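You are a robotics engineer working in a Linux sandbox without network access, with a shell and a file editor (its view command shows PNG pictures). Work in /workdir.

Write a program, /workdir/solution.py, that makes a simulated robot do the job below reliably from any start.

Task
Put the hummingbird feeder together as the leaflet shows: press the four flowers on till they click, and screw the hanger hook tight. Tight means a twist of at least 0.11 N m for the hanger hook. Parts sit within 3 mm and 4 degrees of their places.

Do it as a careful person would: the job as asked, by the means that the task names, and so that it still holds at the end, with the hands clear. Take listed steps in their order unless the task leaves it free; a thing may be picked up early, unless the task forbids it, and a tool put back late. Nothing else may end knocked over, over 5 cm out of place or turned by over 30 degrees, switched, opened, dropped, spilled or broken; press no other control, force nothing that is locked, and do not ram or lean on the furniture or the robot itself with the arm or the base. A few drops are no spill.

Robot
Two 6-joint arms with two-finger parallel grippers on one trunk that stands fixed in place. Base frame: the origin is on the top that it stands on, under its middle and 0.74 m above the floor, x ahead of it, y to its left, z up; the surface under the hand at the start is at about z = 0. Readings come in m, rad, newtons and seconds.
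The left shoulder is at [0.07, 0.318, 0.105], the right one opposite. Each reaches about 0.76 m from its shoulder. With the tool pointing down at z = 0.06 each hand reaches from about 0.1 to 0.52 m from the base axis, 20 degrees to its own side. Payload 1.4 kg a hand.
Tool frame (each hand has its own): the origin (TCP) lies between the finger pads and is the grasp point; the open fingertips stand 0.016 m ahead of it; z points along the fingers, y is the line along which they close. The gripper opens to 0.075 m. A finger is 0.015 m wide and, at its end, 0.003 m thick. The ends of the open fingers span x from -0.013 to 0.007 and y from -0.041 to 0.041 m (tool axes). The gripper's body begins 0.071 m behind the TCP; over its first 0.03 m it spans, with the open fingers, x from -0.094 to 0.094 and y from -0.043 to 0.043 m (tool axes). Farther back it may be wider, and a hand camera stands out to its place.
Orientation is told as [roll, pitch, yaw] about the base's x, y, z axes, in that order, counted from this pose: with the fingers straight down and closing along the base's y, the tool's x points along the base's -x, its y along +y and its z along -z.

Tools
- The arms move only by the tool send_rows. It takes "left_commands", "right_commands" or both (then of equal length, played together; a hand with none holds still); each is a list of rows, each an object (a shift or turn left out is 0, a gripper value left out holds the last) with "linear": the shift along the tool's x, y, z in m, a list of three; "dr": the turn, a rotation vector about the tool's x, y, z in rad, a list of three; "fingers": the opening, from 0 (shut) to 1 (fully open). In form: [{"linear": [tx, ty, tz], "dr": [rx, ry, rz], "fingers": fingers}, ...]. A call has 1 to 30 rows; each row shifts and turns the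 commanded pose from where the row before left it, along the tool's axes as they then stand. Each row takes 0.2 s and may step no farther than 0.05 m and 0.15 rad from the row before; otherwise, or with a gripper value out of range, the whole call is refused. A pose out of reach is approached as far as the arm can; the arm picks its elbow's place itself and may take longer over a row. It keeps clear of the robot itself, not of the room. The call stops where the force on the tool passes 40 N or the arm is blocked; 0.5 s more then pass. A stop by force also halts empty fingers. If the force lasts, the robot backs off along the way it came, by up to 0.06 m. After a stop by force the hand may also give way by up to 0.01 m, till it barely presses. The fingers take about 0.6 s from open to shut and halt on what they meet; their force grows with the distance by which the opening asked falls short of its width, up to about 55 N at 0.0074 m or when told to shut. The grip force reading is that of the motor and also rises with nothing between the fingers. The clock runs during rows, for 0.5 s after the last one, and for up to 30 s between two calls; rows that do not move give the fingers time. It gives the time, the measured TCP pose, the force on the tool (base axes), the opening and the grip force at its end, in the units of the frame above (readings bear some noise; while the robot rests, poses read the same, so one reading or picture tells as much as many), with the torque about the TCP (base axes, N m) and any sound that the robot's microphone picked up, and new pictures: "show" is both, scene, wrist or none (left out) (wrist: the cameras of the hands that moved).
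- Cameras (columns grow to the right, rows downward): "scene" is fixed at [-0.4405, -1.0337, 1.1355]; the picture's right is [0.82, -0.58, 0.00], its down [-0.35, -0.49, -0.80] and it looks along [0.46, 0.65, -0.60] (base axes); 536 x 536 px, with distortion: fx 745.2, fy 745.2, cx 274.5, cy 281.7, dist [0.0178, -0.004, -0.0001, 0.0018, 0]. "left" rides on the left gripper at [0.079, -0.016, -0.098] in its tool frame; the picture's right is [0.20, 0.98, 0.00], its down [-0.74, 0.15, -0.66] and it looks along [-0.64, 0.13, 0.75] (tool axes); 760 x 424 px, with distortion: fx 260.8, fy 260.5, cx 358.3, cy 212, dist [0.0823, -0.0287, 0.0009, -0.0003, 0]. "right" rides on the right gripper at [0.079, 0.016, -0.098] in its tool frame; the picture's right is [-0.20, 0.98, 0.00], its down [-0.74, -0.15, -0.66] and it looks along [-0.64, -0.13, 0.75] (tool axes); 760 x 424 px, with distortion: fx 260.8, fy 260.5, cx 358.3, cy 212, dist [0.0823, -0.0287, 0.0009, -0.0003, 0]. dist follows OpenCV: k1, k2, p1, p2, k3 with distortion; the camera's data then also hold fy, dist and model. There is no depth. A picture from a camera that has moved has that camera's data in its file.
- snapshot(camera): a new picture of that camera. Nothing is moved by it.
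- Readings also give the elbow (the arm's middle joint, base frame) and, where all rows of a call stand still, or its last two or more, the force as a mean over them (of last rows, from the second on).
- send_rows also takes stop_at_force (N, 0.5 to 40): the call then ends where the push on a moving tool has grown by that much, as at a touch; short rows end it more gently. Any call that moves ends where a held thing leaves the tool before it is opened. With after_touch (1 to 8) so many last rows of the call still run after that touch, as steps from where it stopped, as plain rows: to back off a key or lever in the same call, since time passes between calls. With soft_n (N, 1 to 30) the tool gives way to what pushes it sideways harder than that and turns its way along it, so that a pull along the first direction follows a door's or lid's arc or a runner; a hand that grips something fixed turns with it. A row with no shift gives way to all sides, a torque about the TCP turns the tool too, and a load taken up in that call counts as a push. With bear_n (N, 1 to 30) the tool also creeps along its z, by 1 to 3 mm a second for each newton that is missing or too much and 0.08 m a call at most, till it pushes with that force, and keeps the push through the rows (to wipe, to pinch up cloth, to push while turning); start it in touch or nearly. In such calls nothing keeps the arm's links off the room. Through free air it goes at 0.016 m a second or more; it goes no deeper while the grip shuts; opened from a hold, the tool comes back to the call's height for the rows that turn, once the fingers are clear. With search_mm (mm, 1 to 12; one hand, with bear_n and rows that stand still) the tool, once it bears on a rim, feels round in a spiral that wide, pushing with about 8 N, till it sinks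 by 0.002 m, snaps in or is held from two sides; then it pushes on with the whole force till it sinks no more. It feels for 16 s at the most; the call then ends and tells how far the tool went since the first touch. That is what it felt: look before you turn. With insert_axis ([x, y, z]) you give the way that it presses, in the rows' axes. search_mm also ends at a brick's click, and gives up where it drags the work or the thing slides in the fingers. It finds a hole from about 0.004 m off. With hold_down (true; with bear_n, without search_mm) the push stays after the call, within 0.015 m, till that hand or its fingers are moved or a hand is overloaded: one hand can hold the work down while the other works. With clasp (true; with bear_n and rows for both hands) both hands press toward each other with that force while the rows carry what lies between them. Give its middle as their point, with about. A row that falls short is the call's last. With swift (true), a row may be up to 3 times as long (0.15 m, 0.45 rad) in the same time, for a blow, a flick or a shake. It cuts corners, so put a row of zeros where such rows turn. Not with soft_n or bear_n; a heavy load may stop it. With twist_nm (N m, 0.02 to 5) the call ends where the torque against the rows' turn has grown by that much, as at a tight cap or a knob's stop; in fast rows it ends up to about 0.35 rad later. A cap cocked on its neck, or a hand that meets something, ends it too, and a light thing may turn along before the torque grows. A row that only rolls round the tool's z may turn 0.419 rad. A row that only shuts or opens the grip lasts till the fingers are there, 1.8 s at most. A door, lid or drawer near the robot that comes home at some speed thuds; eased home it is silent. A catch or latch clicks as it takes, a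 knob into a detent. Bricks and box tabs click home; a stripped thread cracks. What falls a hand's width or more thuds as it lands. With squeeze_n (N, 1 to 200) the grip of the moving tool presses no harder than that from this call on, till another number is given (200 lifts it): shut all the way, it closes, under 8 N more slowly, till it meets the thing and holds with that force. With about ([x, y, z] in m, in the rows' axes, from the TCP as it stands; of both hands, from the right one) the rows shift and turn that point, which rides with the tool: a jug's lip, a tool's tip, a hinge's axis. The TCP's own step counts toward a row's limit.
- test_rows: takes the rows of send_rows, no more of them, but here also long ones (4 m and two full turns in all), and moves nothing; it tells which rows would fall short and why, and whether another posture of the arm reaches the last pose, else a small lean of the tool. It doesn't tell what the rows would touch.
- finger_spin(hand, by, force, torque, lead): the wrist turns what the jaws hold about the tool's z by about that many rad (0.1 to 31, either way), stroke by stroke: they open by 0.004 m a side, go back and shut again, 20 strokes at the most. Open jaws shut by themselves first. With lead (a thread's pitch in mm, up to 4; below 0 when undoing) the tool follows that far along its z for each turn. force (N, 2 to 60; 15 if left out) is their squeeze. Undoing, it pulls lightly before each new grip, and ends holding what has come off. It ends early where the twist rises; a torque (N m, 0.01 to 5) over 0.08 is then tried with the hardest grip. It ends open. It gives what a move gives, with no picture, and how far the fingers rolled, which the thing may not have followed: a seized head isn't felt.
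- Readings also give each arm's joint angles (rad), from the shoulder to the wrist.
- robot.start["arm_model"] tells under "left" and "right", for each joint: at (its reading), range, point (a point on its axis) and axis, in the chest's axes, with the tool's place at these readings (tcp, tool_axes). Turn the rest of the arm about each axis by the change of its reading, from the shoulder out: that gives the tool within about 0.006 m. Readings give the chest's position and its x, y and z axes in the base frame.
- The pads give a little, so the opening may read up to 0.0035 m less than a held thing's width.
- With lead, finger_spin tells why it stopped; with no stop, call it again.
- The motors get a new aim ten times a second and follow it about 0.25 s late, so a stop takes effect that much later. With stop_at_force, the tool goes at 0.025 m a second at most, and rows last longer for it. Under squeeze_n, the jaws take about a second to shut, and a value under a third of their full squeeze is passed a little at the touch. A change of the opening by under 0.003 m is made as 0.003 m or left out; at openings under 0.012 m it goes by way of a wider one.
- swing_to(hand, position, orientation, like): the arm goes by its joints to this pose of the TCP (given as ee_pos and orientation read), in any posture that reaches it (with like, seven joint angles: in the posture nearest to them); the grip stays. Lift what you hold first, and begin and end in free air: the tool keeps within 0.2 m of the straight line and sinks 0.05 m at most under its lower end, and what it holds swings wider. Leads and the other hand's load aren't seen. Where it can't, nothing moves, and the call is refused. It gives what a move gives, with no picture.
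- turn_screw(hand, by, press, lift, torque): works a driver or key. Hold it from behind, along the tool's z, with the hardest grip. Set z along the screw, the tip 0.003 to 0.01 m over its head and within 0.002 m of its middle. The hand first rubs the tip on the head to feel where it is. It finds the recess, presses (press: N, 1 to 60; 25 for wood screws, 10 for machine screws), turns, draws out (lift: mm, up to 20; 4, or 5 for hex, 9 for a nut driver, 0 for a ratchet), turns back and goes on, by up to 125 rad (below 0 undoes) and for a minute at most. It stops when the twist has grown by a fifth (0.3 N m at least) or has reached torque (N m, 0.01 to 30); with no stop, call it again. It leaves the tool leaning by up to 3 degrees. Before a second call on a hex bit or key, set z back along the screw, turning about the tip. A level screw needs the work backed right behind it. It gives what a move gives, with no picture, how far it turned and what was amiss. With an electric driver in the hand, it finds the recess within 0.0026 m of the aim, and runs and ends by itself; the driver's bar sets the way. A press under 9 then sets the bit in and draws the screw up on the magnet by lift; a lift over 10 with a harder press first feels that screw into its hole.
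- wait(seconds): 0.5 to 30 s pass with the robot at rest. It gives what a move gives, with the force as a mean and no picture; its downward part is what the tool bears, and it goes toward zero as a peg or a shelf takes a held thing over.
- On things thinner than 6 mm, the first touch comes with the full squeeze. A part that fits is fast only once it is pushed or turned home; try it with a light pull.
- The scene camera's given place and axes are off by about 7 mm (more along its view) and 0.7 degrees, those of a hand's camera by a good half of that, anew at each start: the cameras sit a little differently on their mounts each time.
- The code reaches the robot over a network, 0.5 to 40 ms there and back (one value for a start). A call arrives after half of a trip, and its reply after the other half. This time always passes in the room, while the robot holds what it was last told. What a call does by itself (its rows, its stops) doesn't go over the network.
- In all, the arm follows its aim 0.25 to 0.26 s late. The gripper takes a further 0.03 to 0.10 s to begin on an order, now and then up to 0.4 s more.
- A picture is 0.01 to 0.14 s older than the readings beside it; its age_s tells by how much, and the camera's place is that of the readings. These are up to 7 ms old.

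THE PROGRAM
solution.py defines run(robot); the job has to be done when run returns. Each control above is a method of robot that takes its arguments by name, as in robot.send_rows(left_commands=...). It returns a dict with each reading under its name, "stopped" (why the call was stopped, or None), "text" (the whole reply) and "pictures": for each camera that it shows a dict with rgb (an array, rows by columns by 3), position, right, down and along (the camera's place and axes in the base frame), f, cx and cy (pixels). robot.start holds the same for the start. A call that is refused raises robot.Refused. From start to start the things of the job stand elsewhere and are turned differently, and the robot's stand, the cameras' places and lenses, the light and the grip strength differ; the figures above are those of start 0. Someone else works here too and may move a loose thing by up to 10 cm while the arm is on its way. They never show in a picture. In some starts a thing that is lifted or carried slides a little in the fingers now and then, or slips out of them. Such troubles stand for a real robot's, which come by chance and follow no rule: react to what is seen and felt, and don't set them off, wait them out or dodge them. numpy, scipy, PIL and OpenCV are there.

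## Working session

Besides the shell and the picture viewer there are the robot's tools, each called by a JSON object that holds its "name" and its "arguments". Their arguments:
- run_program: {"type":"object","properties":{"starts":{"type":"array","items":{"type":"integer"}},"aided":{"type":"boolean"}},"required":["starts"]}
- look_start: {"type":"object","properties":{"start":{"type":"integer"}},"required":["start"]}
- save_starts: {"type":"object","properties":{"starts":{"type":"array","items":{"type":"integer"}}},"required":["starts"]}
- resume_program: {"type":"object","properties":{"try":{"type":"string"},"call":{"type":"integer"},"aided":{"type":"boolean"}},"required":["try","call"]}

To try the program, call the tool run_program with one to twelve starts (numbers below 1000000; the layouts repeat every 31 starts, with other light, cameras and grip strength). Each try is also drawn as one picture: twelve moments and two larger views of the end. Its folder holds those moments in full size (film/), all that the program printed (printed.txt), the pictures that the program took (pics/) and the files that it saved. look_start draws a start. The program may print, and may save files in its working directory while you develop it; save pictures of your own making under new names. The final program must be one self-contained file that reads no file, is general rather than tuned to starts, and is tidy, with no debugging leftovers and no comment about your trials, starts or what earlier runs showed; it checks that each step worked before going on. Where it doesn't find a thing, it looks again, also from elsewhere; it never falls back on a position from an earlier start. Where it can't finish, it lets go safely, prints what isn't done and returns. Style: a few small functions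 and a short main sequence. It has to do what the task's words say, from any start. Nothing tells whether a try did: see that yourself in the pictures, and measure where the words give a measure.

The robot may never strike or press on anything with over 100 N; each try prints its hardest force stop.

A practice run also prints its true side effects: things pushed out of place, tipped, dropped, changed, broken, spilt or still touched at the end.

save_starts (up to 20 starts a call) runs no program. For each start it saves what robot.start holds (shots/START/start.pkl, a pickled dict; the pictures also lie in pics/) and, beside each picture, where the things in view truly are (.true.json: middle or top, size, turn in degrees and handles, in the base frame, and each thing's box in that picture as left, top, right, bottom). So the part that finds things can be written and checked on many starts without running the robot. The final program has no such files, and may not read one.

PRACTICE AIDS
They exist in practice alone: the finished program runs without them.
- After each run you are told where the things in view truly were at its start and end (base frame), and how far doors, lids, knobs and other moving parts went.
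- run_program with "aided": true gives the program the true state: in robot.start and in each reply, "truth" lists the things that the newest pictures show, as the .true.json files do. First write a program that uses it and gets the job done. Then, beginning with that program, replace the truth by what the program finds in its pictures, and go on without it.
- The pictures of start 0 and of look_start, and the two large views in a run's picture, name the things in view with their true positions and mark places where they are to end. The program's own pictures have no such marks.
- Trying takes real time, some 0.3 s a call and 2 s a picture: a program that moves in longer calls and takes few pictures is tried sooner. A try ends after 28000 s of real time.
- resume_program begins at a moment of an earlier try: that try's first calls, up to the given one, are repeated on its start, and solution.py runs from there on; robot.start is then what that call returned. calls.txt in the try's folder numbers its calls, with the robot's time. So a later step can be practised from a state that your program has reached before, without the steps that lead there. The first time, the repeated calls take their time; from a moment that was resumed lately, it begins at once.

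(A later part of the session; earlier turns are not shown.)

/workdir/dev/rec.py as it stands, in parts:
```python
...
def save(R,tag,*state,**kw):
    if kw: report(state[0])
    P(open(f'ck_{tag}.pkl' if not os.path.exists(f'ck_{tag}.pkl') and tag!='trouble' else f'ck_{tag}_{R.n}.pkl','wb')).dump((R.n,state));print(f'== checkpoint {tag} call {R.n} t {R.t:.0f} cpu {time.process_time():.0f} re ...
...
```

View /workdir/runs/050_start273/film.png

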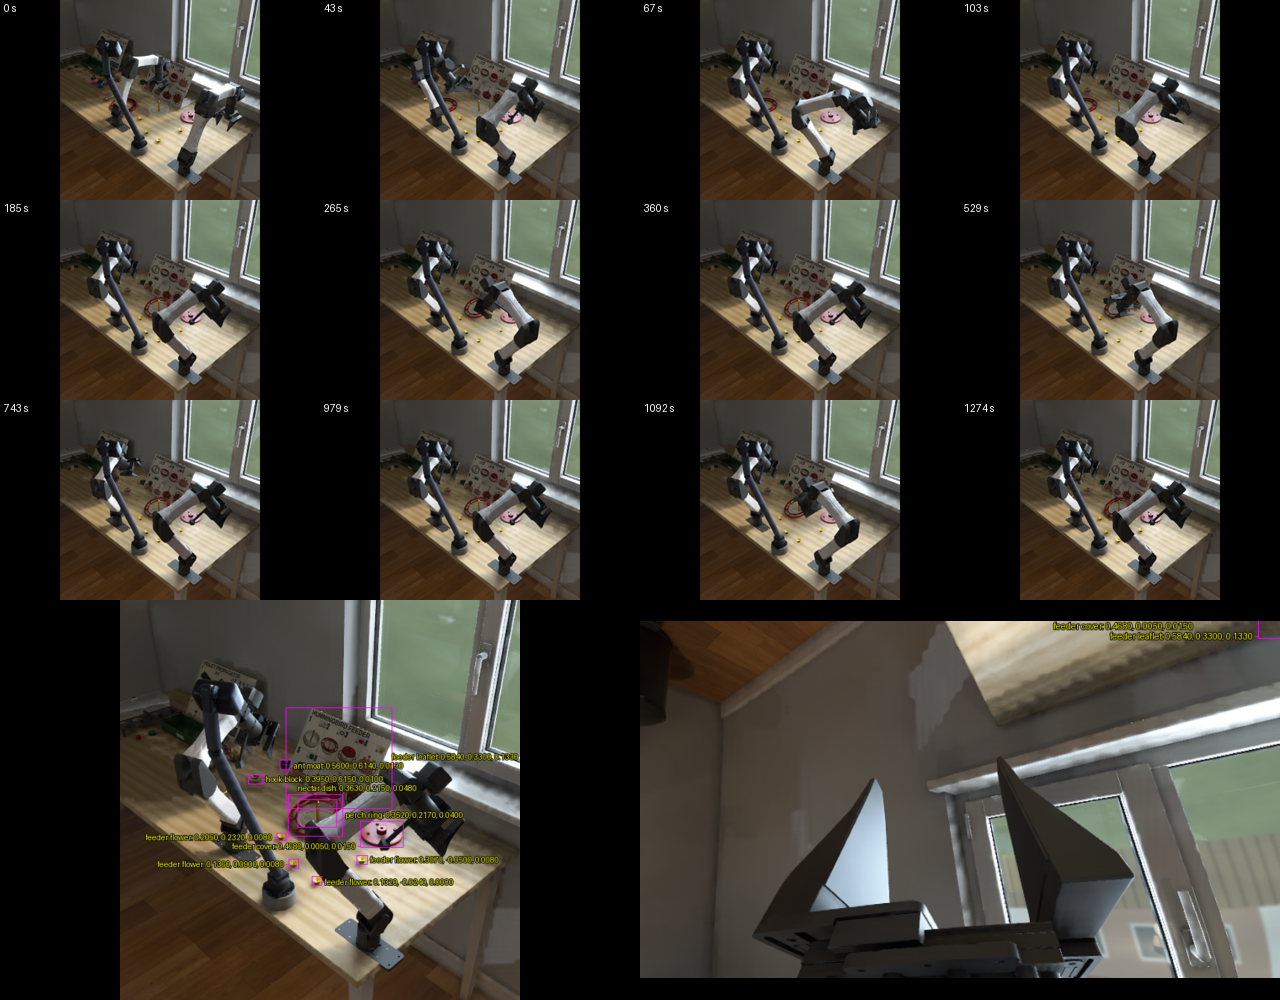

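```bash
cd /workdir; ls runs/050_start273/pics/*.png | sed 's/.*\///' | tr '\n' ' '; python - <<'P'
from PIL import Image,ImageDraw
import glob,os
fs=sorted(glob.glob('/workdir/runs/050_start273/pics/*.png'))
fs=[f for f in fs if 100<=int(os.path.basename(f)[:3])<=250]
sel=fs[:4]+fs[-8:]
M=Image.new('RGB',(3*570,4*318))
for k,f in enumerate(sel[:12]):
    im=Image.open(f).resize((570,318));ImageDraw.Draw(im).text((5,5),os.path.basename(f),fill='yellow');M.paste(im,(k%3*570,k//3*318))
M.save('/tmp/m.png')
P
sed -n '/^def search/,/^def /p' src/c_view.py | head -5; cat src/c_view.py | sed -n 1,220p; grep -n "RING\b" src/b_shape.py; sed -n '/^RING/,/^COVER/p' src/b_shape.py;  sed -n '/^DISH/,/^RING/p' src/b_shape.py
```

```text
000_left.png 000_right.png 000_scene.png 010_left.png 013_left.png 018_left.png 023_left.png 026_left.png 033_left.png 036_left.png 041_left.png 047_left.png 054_right.png 057_right.png 062_right.png 068_right.png 072_right.png 079_right.png 083_right.png 087_right.png 093_right.png 103_left.png 112_left.png 119_left.png 136_left.png 141_left.png 144_left.png 148_left.png 152_left.png 158_left.png 161_left.png 165_left.png 169_left.png 173_right.png 177_right.png 181_right.png 184_right.png 188_right.png 195_right.png 198_right.png 203_right.png 206_right.png 211_left.png 214_left.png 217_left.png 220_left.png 225_left.png 228_left.png 232_left.png 238_right.png 241_right.png 244_right.png 250_right.png 253_right.png 256_right.png 266_left.png 271_left.png 277_left.png 290_left.png 293_left.png 297_left.png 302_left.png 306_left.png 310_left.png 313_left.png 317_left.png 321_left.png 326_right.png 330_right.png 333_right.png 336_right.png 340_right.png 345_right.png 348_right.png 354_right.png 357_right.png 364_left.png 367_left.png 371_left.png 374_left.png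 379_left.png 382_left.png 386_left.png 391_right.png 394_right.png 399_right.png 405_right.png 409_right.png 413_right.png 423_left.png 429_left.png 434_left.png 445_left.png 449_left.png 452_left.png 455_left.png 460_left.png 465_left.png 469_left.png 472_left.png 475_left.png 481_right.png 484_right.png 487_right.png 493_right.png 497_right.png 501_right.png 504_right.png 508_right.png 511_right.png 516_left.png 519_left.png 523_left.png 527_left.png 531_left.png 534_left.png 537_left.png 543_right.png 548_right.png 551_right.png 556_right.png 560_right.png 563_right.png 573_left.png 579_left.png 585_left.png 595_left.png 598_left.png 602_left.png 606_left.png 610_left.png 616_left.png 619_left.png 622_left.png 625_left.png 630_right.png 633_right.png 638_right.png 642_right.png 646_right.png 653_right.png 656_right.png 659_right.png 662_right.png 667_left.png 671_left.png 674_left.png 677_left.png 681_left.png 684_left.png 687_left.png 692_right.png 695_right.png 699_right.png 703_right.png 706_right.png 711_right.png 720_left.png 725_left.png 730_left.png # ---------------------------------------------------------------- pictures

SWELL = .5      # pixels by which blur may move an outline


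@dataclass
class Fit:
    frame: np.ndarray           # the pose in the camera's frame
    share: float                # how much of the outline lies on edges
    holes: int                  # how many holes lie on dark spots
    information: np.ndarray     # what the picture alone tells of the pose
    pull: np.ndarray            # how hard it pulls the pose away from the guess


def sample(image, pixels):
    """Values at pixel places given as rows x columns x 2; NaN outside the picture."""
    return cv2.remap(image, pixels.astype(np.float32), None, cv2.INTER_LINEAR,
                     borderMode=cv2.BORDER_CONSTANT, borderValue=(np.nan,) * 4)


def grown(mask, pixels):
    return cv2.dilate(mask, np.ones((2 * pixels + 1,) * 2, np.uint8))


class Picture:
    """A hand camera's picture, to which shapes can be fitted."""

    def __init__(self, data):
        self.data, self.lens = data, data['dist']
        self.focus, self.centre = np.array([data['f'], data['fy']]), np.array([data['cx'], data['cy']])

    @property
    @lru_cache(2)
    def maps(self):
        """The smoothed picture, and how much each pixel has of each part's colour."""
        rgb = cv2.GaussianBlur(self.data['rgb'].astype(np.float32), (0, 0), .7)
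        log = np.log(cv2.GaussianBlur(rgb, (0, 0), .7) + 12)
        red, blue = log[..., 0] - log[..., 1], log[..., 2] - log[..., 1]
        return dict(rgb=rgb, red=np.minimum(red + .8 * blue, .45), green=np.minimum(-2 * red, .2),
                    yellow=np.minimum(-blue, .8), pale=np.minimum(2 * (blue - red), 0), dark=-log[..., 0])

    def project(self, points):
        """Pixels of points given in the camera's frame."""
        flat = points[..., :2] / np.maximum(points[..., 2:], 1e-3)
        x, y = flat[..., 0], flat[..., 1]
        r2 = np.minimum(x * x + y * y, 3)
        k1, k2, p1, p2 = self.lens[:4]
        skew = np.stack([2 * p1 * x * y + p2 * (r2 + 2 * x * x), p1 * (r2 + 2 * y * y) + 2 * p2 * x * y], -1)
        return (flat * (1 + k1 * r2 + k2 * r2 * r2)[..., None] + skew) * self.focus + self.centre

    def paint(self, pieces, frame):
        """The mask of convex pieces that stand at a pose in the camera's frame, and their edges."""
        mask, edges, first = np.zeros(self.data['rgb'].shape[:2], np.uint8), [np.zeros((0, 2), int)], 0
        points = apply(frame, np.concatenate(pieces))
        pixels = self.project(points).astype(np.float32)
        for piece in pieces:
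            ahead = first + np.flatnonzero(points[first:first + len(piece), 2] > .01)
            first += len(piece)
            if len(ahead) > 2:
                hull = ahead[cv2.convexHull(pixels[ahead], returnPoints=False)[:, 0]]
                cv2.fillConvexPoly(mask, np.round(pixels[hull] * 16).astype(np.int32), 1, 8, 4)
                edges.append(np.array([hull, hull[np.arange(1 - len(hull), 1)]]).T)
        return mask.astype(np.float32), np.concatenate(edges), pixels

    def outline(self, pieces, frame, hidden):
        """Points along the visible outline of the pieces, their pixels and outward normals, and the mask."""
        mask, edges, pixels = self.paint(pieces, frame)
        along = pixels[edges[:, 1]] - pixels[edges[:, 0]]
        length = np.clip(norm(along, axis=1), 1e-6, 500).astype(float)
        ends = np.r_[0, np.cumsum(length)]
        at = np.arange(1, ends[-1] - .1, 2 + ends[-1] / 5000)
        k = np.searchsorted(ends, at) - 1
        share = ((at - ends[k]) / length[k])[:, None]
        corners = np.concatenate(pieces)
        points = corners[edges[k, 0]] * (1 - share) + corners[edges[k, 1]] * share
        pixels, normals = self.project(apply(frame, points)), along[k, ::-1] * [1, -1] / length[k, None]
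        if not len(k):
            return points, pixels, normals, mask
        outside = sample(mask + hidden, pixels[:, None] + np.array([[1.7], [3]]) * normals[:, None])
        seen = (outside < .5).all(1) & (sample(hidden, pixels[:, None])[:, 0] < .5)
        self.dev = edges[k][seen], share[seen]  # DEV
        return points[seen], pixels[seen], normals[seen], mask

    def edges(self, colour, pixels, normals, reach):
        """How far along each normal the colour ends; NaN where it does not end within reach."""
        steps = np.arange(-reach - 1.5, reach + 1.6, .5)
        lines = pixels[:, None] + steps[:, None] * normals[:, None]
        beside = normals[:, None, ::-1] * [1, -1]
        level = sum(sample(self.maps[colour], lines + side * beside) for side in (-1, 0, 1)) / 3
        fall = np.maximum(np.nan_to_num(level[:, :-4] - level[:, 4:]), 0)
        found = fall.max(1) > .06
        fall = np.sqrt(fall) * np.exp(-(steps[2:-2] / max(reach, 4)) ** 2 / 3)
        if reach <= 2:
            rgb = np.nan_to_num(sum(sample(self.maps['rgb'], lines + side * beside) for side in (-1, 0, 1)))
            level = (rgb * (rgb[:, :1] - rgb[:, -1:])).sum(2)
            fall = fall * (level[:, :-4] - level[:, 4:])
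        k = fall[:, 1:-1].argmax(1) + 1
        before, peak, after = (fall[np.arange(len(k)), k + i] for i in (-1, 0, 1))
        fine = np.clip((before - after) / np.minimum(before - 2 * peak + after, -1e-9), -2, 2) / 4
        return np.where(found, steps[2:-2][k] + fine, np.nan)

    def spot(self, rim, reach):
        """The shift in pixels that brings a hole's rim onto a dark spot; NaN if there is none."""
        steps = np.linspace(-reach, reach, 21)
        shifts = np.stack(np.meshgrid(steps, steps), -1).reshape(-1, 1, 2)
        spokes = rim - rim.mean(0)
        margin = spokes * (.2 + 1 / norm(spokes, axis=1, keepdims=True))
        inner, outer = (sample(self.maps['dark'], rim + shifts + side * margin) for side in (-1, 1))
        score = np.nan_to_num((inner - outer).mean(1) + (inner.min(1) - outer.max(1)))
        return shifts[score.argmax(), 0] if score.max() > .15 else np.full(2, np.nan)

    def match(self, shape, frame, hidden, reach):
        """How far the picture's features lie from a shape's, and how a step of its pose moves them.

        The slope's last two columns are for blur, which swells the outline, and for an error in size.
        """
        rows = [np.zeros((0, 9))]
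        for hole in shape.holes:
            rim = self.project(apply(frame, hole))
            if (sample(hidden, rim[None]) < .5).all() and np.ptp(rim, axis=0).max() > 3:
                middle = [hole.mean(0)] * 2
                found = np.c_[middle, np.eye(2), self.spot(rim, reach), self.project(apply(frame, middle)), [0, 0]]
                rows.append(np.tile(found, (8, 1)))
        for colour, pieces in shape.layers:
            points, pixels, normals, mask = self.outline(pieces, frame, hidden)
            hidden = hidden + grown(mask, 2)
            if colour and len(points):
                off = self.edges(colour, pixels, normals, reach)
                rows.append(np.c_[points, normals, off, pixels, np.ones(len(off))])
        rows = np.concatenate(rows)
        self.dev_rows = rows  # DEV
        arms = rows[:, :3] @ frame[:3, :3].T
        nudged = self.project((arms + frame[:3, 3])[:, None] + 1e-5 * np.eye(3))
        slope = ((nudged - rows[:, None, 6:8]) * rows[:, None, 3:5]).sum(2) / 1e-5
        return rows[:, 5], np.c_[slope, np.cross(arms, slope), rows[:, 8], (arms * slope).sum(1)]

    def fit(self, shape, guess, doubt, hidden, reaches, start=None):
        """Fit a shape's pose in the camera's frame; doubt is the covariance of the guess."""
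        frame = guess if start is None else start
        prior = block_diag(inv(doubt), SWELL ** -2, shape.vague ** -2)
        for reach in reaches:
            off, slope = self.match(shape, frame, hidden, reach)
            total, found = len(off), np.isfinite(off)
            if found.sum() < 12:
                return Fit(guess, 0, 0, np.zeros((6, 6)), np.zeros(6))
            off, slope, step, drift = off[found], slope[found], np.zeros(8), np.r_[gap(guess, frame), 0, 0]
            for scale in reach * np.array([1, .6, .4, .3, .25, .25]):
                weight = 1 / (1 + ((off - slope @ step) / scale) ** 2) / (scale ** 2 * (2 + total / 40))
                told = slope.T @ (weight[:, None] * slope)
                step = np.linalg.solve(told + prior, slope.T @ (weight * off) - prior @ drift)
            frame = moved(frame, step[:6])
        self.dev_swell = step[6]  # DEV
        close = np.abs(off - slope @ step) < 1
        share, holes = close.sum() / max(total, shape.least), (close & (slope[:, 6] == 0)).sum() // 16
        told = told[:6, :6] - told[:6, 6:] @ inv((told + prior)[6:, 6:]) @ told[6:, :6]
        return Fit(frame, share, holes, told, inv(doubt) @ gap(guess, frame))


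91:RING = Shape('perch ring', [('red', BANDS + around(box((70, 94), (-3, 3), (2.4, 8.3)), 8))], turns=range(0, 45, 9),
125:              ('yellow', placed(FLOWER)), ('red', placed(COVER) + lifted(BANDS, LEDGE) if covered else placed(RING))]
127:                 radius=RING.radius, sign=('red', .3, 0 if covered else .068, .098, (.028,)), grip=DISH.grip)
RING = Shape('perch ring', [('red', BANDS + around(box((70, 94), (-3, 3), (2.4, 8.3)), 8))], turns=range(0, 45, 9),
             radius=.098, sign=('red', .33, .068, .098, (.006,)), grip=Grip(.002, .0045, .021), seat=(LEDGE, RIM))
COVER = Shape('feeder cover', [('red', LID)], [lathe((5.7, 28.5), corners=12)] + PORTS, turns=range(0, 90, 10),
DISH = Shape('nectar dish', [('yellow', ROD),
                             ('pale', [lathe((62, 0), (67, 15), corners=64),
                                       lathe((72.5, 14.4), (72.5, 18), corners=64),
                                       lathe((67.3, 18), (67.3, 40), corners=64)])],
             radius=.0725, sign=('yellow', .2, 0, .005, (.02, .045, .07)), grip=Grip(.065, .0095, .04))
RING = Shape('perch ring', [('red', BANDS + around(box((70, 94), (-3, 3), (2.4, 8.3)), 8))], turns=range(0, 45, 9),
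```

View /tmp/m.png

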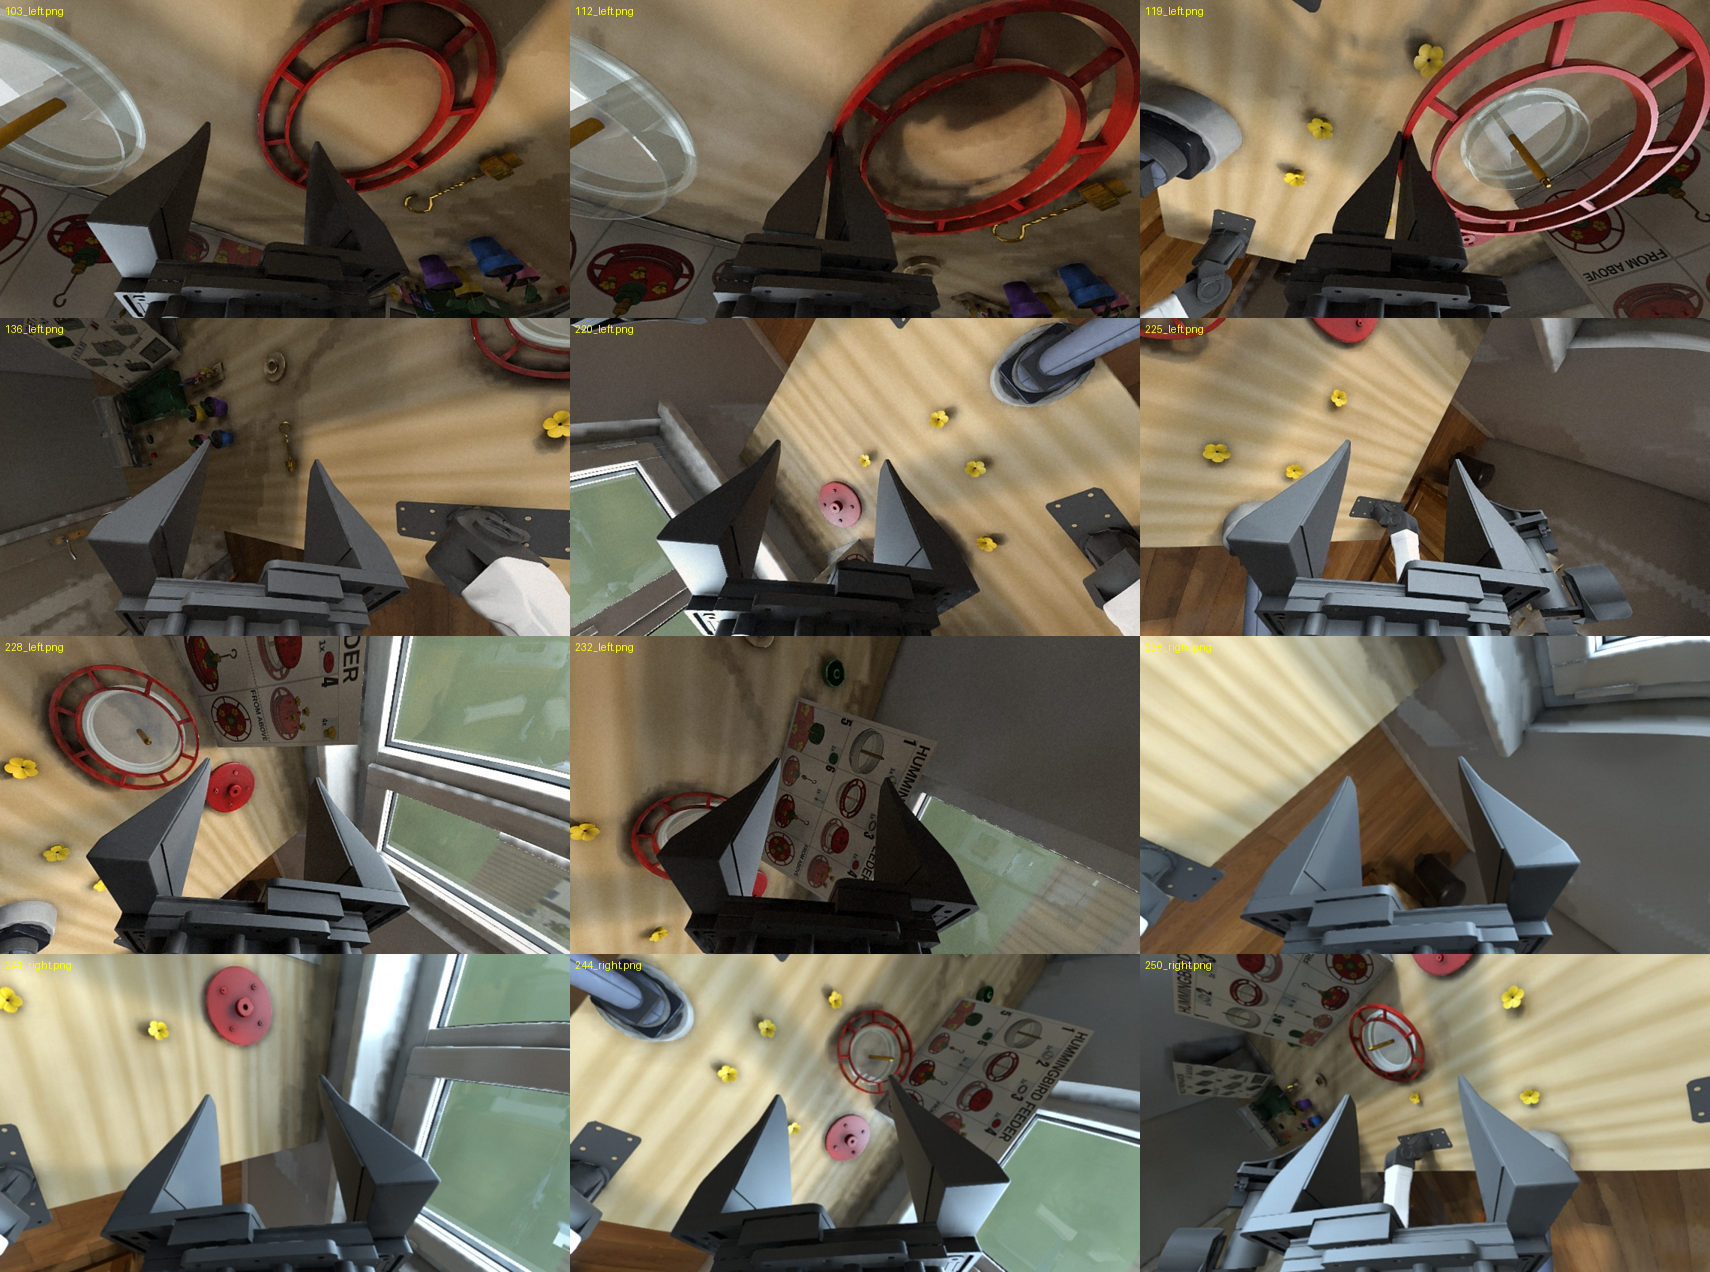

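```bash
cd /workdir; cat src/e_scene.py; sed -n '220,400p' src/c_view.py; sed -n 40,135p src/b_shape.py
```

```text
# ---------------------------------------------------------------- finding things

CELL = .004
GRID = np.stack(np.meshgrid(np.arange(-.2, .9, CELL), np.arange(-.9, .9, CELL), [0], indexing='ij'), -1)[:, :, 0]


def spread(frame, shifts, turns):
    """The covariance of a pose that may be shifted along and turned about a frame's axes."""
    axes = np.kron(np.eye(2), frame[:3, :3])
    return axes @ np.diag(np.r_[shifts, turns] ** 2) @ axes.T


def on_table(shape, shift, height):
    """The covariance of the pose of a part that lies on the table."""
    if shape is HOOK:
        return spread(np.eye(4), (shift, shift, height + .003), [.1] * 3)
    return spread(np.eye(4), (shift, shift, height), [3 * height] * 3)


def on_grid(plan, points):
    return sample(plan, (points - GRID[0, 0])[..., 1::-1] / CELL)


def distance(mask):
    """How far each cell of a mask lies from the nearest cell outside it."""
    return CELL * cv2.distanceTransform(np.uint8(mask), cv2.DIST_L2, 5)


def annulus_mean(plan, inner, outer):
    """Each cell's mean over a ring round it; NaN where less than half of that ring is seen."""
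    steps = np.arange(-int(outer / CELL), int(outer / CELL) + 1) * CELL
    radius = np.hypot(steps, steps[:, None])
    kernel = np.float32((radius >= inner) & (radius <= outer))
    total, seen = (cv2.filter2D(np.float32(x), -1, kernel / kernel.sum(), borderType=cv2.BORDER_CONSTANT)
                   for x in (np.nan_to_num(plan), np.isfinite(plan)))
    return total / np.where(seen > .55, seen, np.nan)


def lying(plan, nut):
    """The hook's pose, from the place of its nut and the way in which the plan shows a thin line."""
    def ridge(angle):
        line = nut[:3, 3] + np.arange(.016, .064, CELL)[:, None] * heading(angle)
        middle, left, right = on_grid(plan, line + np.array([0, -.008, .008])[:, None, None] * heading(angle + rad(90)))
        return np.clip(np.nan_to_num(middle - np.maximum(left, right)), -.1, .1).mean()

    angle = max(rad(np.arange(0, 360, 3)), key=ridge)
    axes = np.c_[heading(angle + rad(90)), UP, heading(angle)]
    return pose(nut[:3, 3] + .013 * UP - .016 * heading(angle), axes) if ridge(angle) > .02 else None


class Sighting:
    """A shape's pose as one picture showed it; it moves along as the arm's errors are learnt."""

    def __init__(self, view, shape, fit, quality):
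        self.arm, self.joints, self.lead, self.shape = view.arm, view.joints, view.lead, shape
        self.frame, self.share, self.quality, self.range = fit.frame, fit.share, quality, norm(fit.frame[:3, 3])
        axes, doubt = np.kron(np.eye(2), view.eye[:3, :3]), inv(fit.information + 30 * np.eye(6))
        self.doubt, self.rest = axes @ doubt @ axes.T, axes @ doubt @ fit.pull

    def pose(self, change=0):
        return self.arm.model(self.joints, self.lead, change)[0] @ self.arm.mount @ self.frame

    @cached_property
    def slope(self):
        now = self.pose()
        return np.transpose([gap(now, self.pose(change)) for change in 1e-4 * np.eye(len(ERRORS))]) / 1e-4


class View(Picture):
    """A picture together with the posture of the arm that took it."""

    def __init__(self, arm, data=None):
        super().__init__(data or arm.picture())
        self.arm, self.opening, self.hidden = arm, arm.opening, arm.screen()
        self.joints, self.lead = arm.joints, arm.aim - arm.joints

    @property
    def eye(self):
        return self.arm.model(self.joints, self.lead)[0] @ self.arm.mount

    def without(self, part):
        """This view with a part hidden."""
        view = copy(self)
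        view.hidden = self.hidden + self.paint(part.shape.pieces, inv(self.eye) @ part.pose)[0]
        return view

    def plan(self, image, height):
        """An image as seen from above on a level plane; NaN where it is hidden or seen too flatly."""
        eye, pixels = self.eye, np.full(GRID.shape[:2] + (2,), -9.)
        near = norm(GRID[..., :2] - eye[:2, 3], axis=2) < 2.2 * (eye[2, 3] - height)
        points = apply(inv(eye), GRID[near] + height * UP)
        pixels[near] = np.where(points[:, 2:] > .02, self.project(points), -9)
        return sample(np.where(self.hidden, np.nan, image), pixels)

    def search(self, shape, height=.003):
        """Sightings of all that looks like this shape lying on the table."""
        colour, contrast, inner, outer, levels = shape.sign
        image = np.maximum(self.maps[colour], np.percentile(self.maps[colour][self.hidden == 0], 20))
        plans = [self.plan(image, level) for level in levels]
        score = np.nan_to_num(np.min([annulus_mean(plan, inner, outer)
                                      - annulus_mean(plan, outer + .006, 1.2 * outer + .015) for plan in plans], 0))
        peaks = (score > .25 * contrast) & (score == grown(score, int(max(outer, .015) / CELL)))
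        guesses = [pose(GRID[x, y]) for x, y in np.argwhere(peaks)[np.argsort(-score[peaks])[:12]]]
        if shape is HOOK:
            guesses = [lying(plans[0], guess) for guess in guesses]
        return [self.locate(shape, guess, on_table(shape, .012, height)) for guess in guesses if guess is not None]

    def locate(self, shape, guess, doubt, turns=None):
        """The best fit of a shape near a pose; doubt is that pose's covariance, its own turn aside."""
        eye = self.eye
        frame, axes = inv(eye) @ guess, np.kron(np.eye(2), eye[:3, :3])
        reach = np.clip(1.3 * self.focus[0] * doubt.diagonal()[:3].max() ** .5 / norm(frame[:3, 3]), 5, 30)
        doubt = axes.T @ doubt @ axes + spread(frame, (0, 0, 0), (0, 0, .3))
        fit = self.fit(shape, frame, doubt, self.hidden, np.geomspace(reach, 4, int(reach / 5) + 2))
        if fit.share > .25:
            spins = [spun(rad(angle)) for angle in turns or shape.turns]
            fits = [self.fit(shape, frame @ spin, doubt, self.hidden, (5, 3), fit.frame @ spin) for spin in spins]
            worth = [fit.share + .07 * fit.holes for fit in fits]
            best = np.argmax([worth[0] + .015 * max(len(shape.holes), 1), *worth[1:]])
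            fit = self.fit(shape, frame @ spins[best], doubt, self.hidden, (3, 2, 2), fits[best].frame)
        return Sighting(self, shape, fit, fit.share * np.clip(self.contrast(shape, fit.frame), 0, 1))

    def contrast(self, shape, frame):
        """How far a shape's colour stands out from what is round it; 1 is as far as it should."""
        (colour, usual), hidden, mask = shape.sign[:2], self.hidden, 0
        for name, pieces in shape.layers:
            hidden, mask = hidden + mask, self.paint(pieces, frame)[0]
            if name == colour:
                break
        inside, outside = (self.maps[colour][part > hidden] for part in (mask, grown(mask, 6) - grown(mask, 2)))
        if min(len(inside), len(outside)) <= 15:
            return 0
        glare = 50 if shape is FLOWER else 35       # the percentage of it that may be bleached
        return (np.percentile(inside, glare) - np.median(outside)) / usual


def find_mount(views):
    """Where the camera sits on the hand, from the open fingers in the mean of some pictures."""
    picture = Picture({**views[0].data, 'rgb': np.mean([view.data['rgb'] for view in views], 0)})
    frame, lever = inv(MOUNTS[views[0].arm.hand]), np.eye(6)
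    lever[:3, 3:] = np.cross(np.eye(3), frame[:3, 3]).T
    doubt = lever @ spread(np.eye(4), (.003, .003, .006), [.005] * 3) @ lever.T
    fingers = Shape('fingers', [('dark', jaws(views[0].opening))])
    fits = [picture.fit(fingers, frame, doubt, picture.paint([PALM], frame)[0],
                        (16, 12, 8, 5, 3, 2, 2), raised(frame, depth)) for depth in (-.007, 0, .007)]
    return inv(max(fits, key=lambda fit: fit.share).frame)


def calibrate(arms, tracks):
    """Fit the arms' errors so that the sightings in each track agree and stand level on the table."""
    count = len(ERRORS)
    prior = np.r_[np.tile(ERRORS, len(arms)), np.ones(2 * len(tracks))] ** -2
    for _ in range(2):
        misses, slopes = [], []
        for k, track in enumerate(tracks):
            poses = [sighting.pose() for sighting in track]
            middle = np.mean(poses, 0)[:3, 3] * [1, 1, 0]
            for sighting, found in zip(track, poses):
                slope, first = np.zeros((5, len(prior))), count * arms.index(sighting.arm)
                slope[:, first:first + count] = sighting.slope[:5]
                slope[[0, 1], count * len(arms) + 2 * k + np.arange(2)] = -1
                noise = np.diag(np.repeat([.0003 + .003 * sighting.range, .004], [3, 2]) ** 2)
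                white = inv(np.linalg.cholesky(sighting.doubt[:5, :5] + noise))
                miss = np.r_[found[:3, 3] - middle, np.cross(UP, found[:3, 2])[:2]]
                misses.append(white @ (miss + sighting.rest[:5]))
                slopes.append(white @ slope)
        if not misses:
            return
        misses, slopes = np.array(misses), np.array(slopes)
        drift, weight = np.r_[np.ravel([arm.errors for arm in arms]), np.zeros(2 * len(tracks))], np.ones(len(misses))
        for scale in (30, 15, 8, 5, 3, 3, 3, 3):
            weighted = (slopes * weight[:, None, None]).reshape(-1, len(prior)).T
            step = -np.linalg.solve(weighted @ slopes.reshape(-1, len(prior)) + np.diag(prior),
                                    weighted @ misses.ravel() + prior * drift)
            weight = 1 / (1 + ((misses + slopes @ step) ** 2).sum(1) / scale ** 2)
        for arm, change in zip(arms, step[:count * len(arms)].reshape(-1, count)):
            arm.errors = arm.errors + change


def rank(sightings):
    """The sightings that are good enough, the best first."""
    return sorted((seen for seen in sightings if seen.quality > .45), key=lambda seen: -seen.quality / (seen.range + 1))


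def group(sightings, within):
    """Sightings gathered by place, the best supported group first."""
    groups = []
    for sighting in rank(sightings):
        place = sighting.pose()[:2, 3]
        near = [track for middle, track in groups if norm(middle - place) < within]
        if near:
            near[0].append(sighting)
        else:
            groups.append((place, [sighting]))
    return sorted((track for _, track in groups), key=support, reverse=True)


def support(track):
    return sum(sighting.quality ** 4 for sighting in track)


def find_clutter(views, taken):
    """Likely heights of all that is not plain table top; taken marks where the parts lie."""
    rough = []
    for view in views:
        red, green, blue = np.log(np.moveaxis(view.maps['rgb'], -1, 0) + 8)
        plans = [view.plan(image, 0) for image in (green, 3 * (red - green), 3 * (blue - green))]
        rough.append(norm([plan - annulus_mean(plan, 0, .016) for plan in plans], axis=0))
    rough = np.ma.median(np.ma.masked_invalid(rough), 0).filled(.3)
    rough = cv2.GaussianBlur(np.minimum(rough, .3), (0, 0), 1)
    taken = distance(~taken) < .022
    plain = taken | (rough < np.median(rough[~taken & (distance(~taken) < .03)]) + .05)
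    labels = cv2.connectedComponents(np.uint8(distance(plain) > .02))[1]
    free = plain & (distance(~np.isin(labels, labels[taken & (labels > 0)])) < .03)
    _, labels, sizes, _ = cv2.connectedComponentsWithStats(np.uint8(distance(~free) > .012))
    large = np.float32((labels > 0) & (sizes[labels, cv2.CC_STAT_AREA] * CELL ** 2 > .01) & (GRID[..., 0] > .2))
    behind = np.nanmax([on_grid(large, share * GRID) for share in np.arange(.6, 1, .01)], 0) > .5
    free &= taken | ~behind
    return np.minimum(.02 * ~free + 2 * distance(~free), .28).astype(np.float32)


    """Points all over the left (1) or right (-1) hand: fingers at these openings, palm, camera and wrist."""
    blocks = [box(np.linspace(-100, 7, 6), np.linspace(-75, 75, 7), (-67, -95)),
              box((50, 80, 105), side * np.array([-40, -16, 10]), (-85, -115)),
              box((-85, -44, 0), (-40, 0, 40), (-130, -180))]
    return np.unique(np.concatenate(sum(map(jaws, openings), blocks)), axis=0)


@dataclass
class Grip:
    tips: float         # the height of the fingertips
    width: float
    gape: float         # the gap of the open fingers
    toll: float = 0


@dataclass(eq=False)
class Shape:
    name: str
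    layers: list            # (colour or None, pieces); each layer hides those after it
    holes: list = ()        # rims of dark holes
    turns: tuple = (0,)     # turns about its axis, in degrees, from which a fit is started
    radius: float = 0
    vague: float = .003     # the share by which its size may seem to differ
    least: int = 25         # the fewest points of its outline that tell it from other things
    sign: tuple = ()        # to search by: colour, its contrast, inner and outer radius, heights
    grip: Grip = None
    seat: tuple = ()        # its height on the feeder, and the height at which it may first touch

    @property
    def pieces(self):
        return [piece for _, pieces in self.layers for piece in pieces]


FINGER = [(16, 6.4, 2.5, -5.4, .1), (12, 6.3, 3.5, -9, 0), (2, 6.3, 5.2, -18.1, .15), (-11, 6.5, 7.4, -29.8, .9),
          (-25, 6.6, 13, -42.5, 1.7), (-40, 6.6, 19.3, -56.1, 2.7), (-71, 6.6, 32, -84, 4.6)]
PALM = box((7, -90), (-80, 80), (-45, -90))
LEDGE, RIM, BRIM, FLAT, HUB, PEG, TIP, CROWN = .018, .04, .0353, .0109, .0285, .0182, .096, .117
BANDS = band(93, 98, 0, 10.5) + band(68.2, 72, 0, 10.3)
LID = [lathe((72, 0), (72, 8.7), (69.5, 10.9), corners=64), lathe((16, 10), (16, 27.5), (15, 28.5))]
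LID += around(lathe((5, 10), (5, 18.2), at=(47.6, 0), corners=12), 4)
PORTS = around(lathe((1.75, 18.2), at=(47.6, 0), corners=12), 4)
ROD = [lathe((4.7, 2.3), (4.7, 88.7)), lathe((2.8, 85), (2.8, 95), (2, 96))]
CUP = [lathe((23, 0), (24.6, 1.8), (25.7, 21.4), (24.8, 22.4)), lathe((9.5, 20), (9.5, 25.5))]
NUT = [lathe((7.8, 0), (7.8, 15)), lathe((8, 11.5), (12.4, 13), (12.4, 26), (2, 30.5))]
LOOP = [(.0133 * np.cos(a), 0, .1018 + .0133 * np.sin(a)) for a in np.linspace(-.8, 3.73, 10)]

DISH = Shape('nectar dish', [('yellow', ROD),
                             ('pale', [lathe((62, 0), (67, 15), corners=64),
                                       lathe((72.5, 14.4), (72.5, 18), corners=64),
                                       lathe((67.3, 18), (67.3, 40), corners=64)])],
             radius=.0725, sign=('yellow', .2, 0, .005, (.02, .045, .07)), grip=Grip(.065, .0095, .04))
RING = Shape('perch ring', [('red', BANDS + around(box((70, 94), (-3, 3), (2.4, 8.3)), 8))], turns=range(0, 45, 9),
             radius=.098, sign=('red', .33, .068, .098, (.006,)), grip=Grip(.002, .0045, .021), seat=(LEDGE, RIM))
COVER = Shape('feeder cover', [('red', LID)], [lathe((5.7, 28.5), corners=12)] + PORTS, turns=range(0, 90, 10),
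              radius=.072, sign=('red', .33, 0, .072, (.008,)), grip=Grip(.0135, .0325, .052), seat=(BRIM, TIP))
FLOWER = Shape('feeder flower', [('yellow', [lathe((8.85, 0), (8.85, 12))]
                                  + around(lathe((6.55, 14.8), (6.55, 15.8), at=(9.4, 0)), 5))],
               [lathe((1.7, 11.5), corners=12)], turns=range(0, 72, 18),
               radius=.015, vague=.008, sign=('yellow', .33, 0, .015, (.012,)), grip=Grip(.004, .028, .05),
               seat=(BRIM + FLAT, BRIM + PEG))
MOAT = Shape('ant moat', [('green', CUP)], [lathe((5.7, 25.5), corners=12)],
             radius=.0255, vague=.015, sign=('green', .33, 0, .026, (.013,)), grip=Grip(.007, .05, .075),
             seat=(BRIM + HUB, TIP))
HOOK = Shape('hanger hook', [('yellow', NUT + wire(1.75, [(0, 0, .025), (0, 0, .0845)] + LOOP))],
             turns=range(0, 360, 30), radius=.016, least=90, sign=('yellow', .2, 0, .013, (.014,)),
             grip=Grip(.003, .003, .024), seat=(TIP - .002, TIP))
STANDING = replace(HOOK, sign=('yellow', .2, 0, .012, (.012, .024)), grip=Grip(.079, .003, .045))


def ports(fitted):
    """The rims of the cover's ports that have no flower yet; fitted holds each part's shape and pose on the dish."""
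    rims = [apply(seat, port) for shape, seat in fitted if shape is COVER for port in PORTS]
    flowers = [seat[:2, 3] for shape, seat in fitted if shape is FLOWER]
    return [rim for rim in rims if all(norm(rim[0, :2] - at) > .02 for at in flowers)]


def assembly(fitted):
    """The feeder's shape with these parts on the dish."""
    def placed(kind):
        return [apply(seat, piece) for shape, seat in fitted if shape is kind for piece in shape.pieces]

    covered = bool(placed(COVER))
    floor = max([0] + [piece[:, 2].max() for piece in placed(COVER) + placed(MOAT)])
    rod = [np.maximum(piece, (-1, -1, floor)) for piece in ROD if piece[:, 2].max() > floor]
    layers = [(None, placed(STANDING)[2:]), ('yellow', placed(STANDING)[:2] or rod), ('green', placed(MOAT)),
              ('yellow', placed(FLOWER)), ('red', placed(COVER) + lifted(BANDS, LEDGE) if covered else placed(RING))]
    return Shape('feeder', [layer for layer in layers if layer[1]], ports(fitted), sorted(range(-40, 50, 10), key=abs),
                 radius=RING.radius, sign=('red', .3, 0 if covered else .068, .098, (.028,)), grip=DISH.grip)
```

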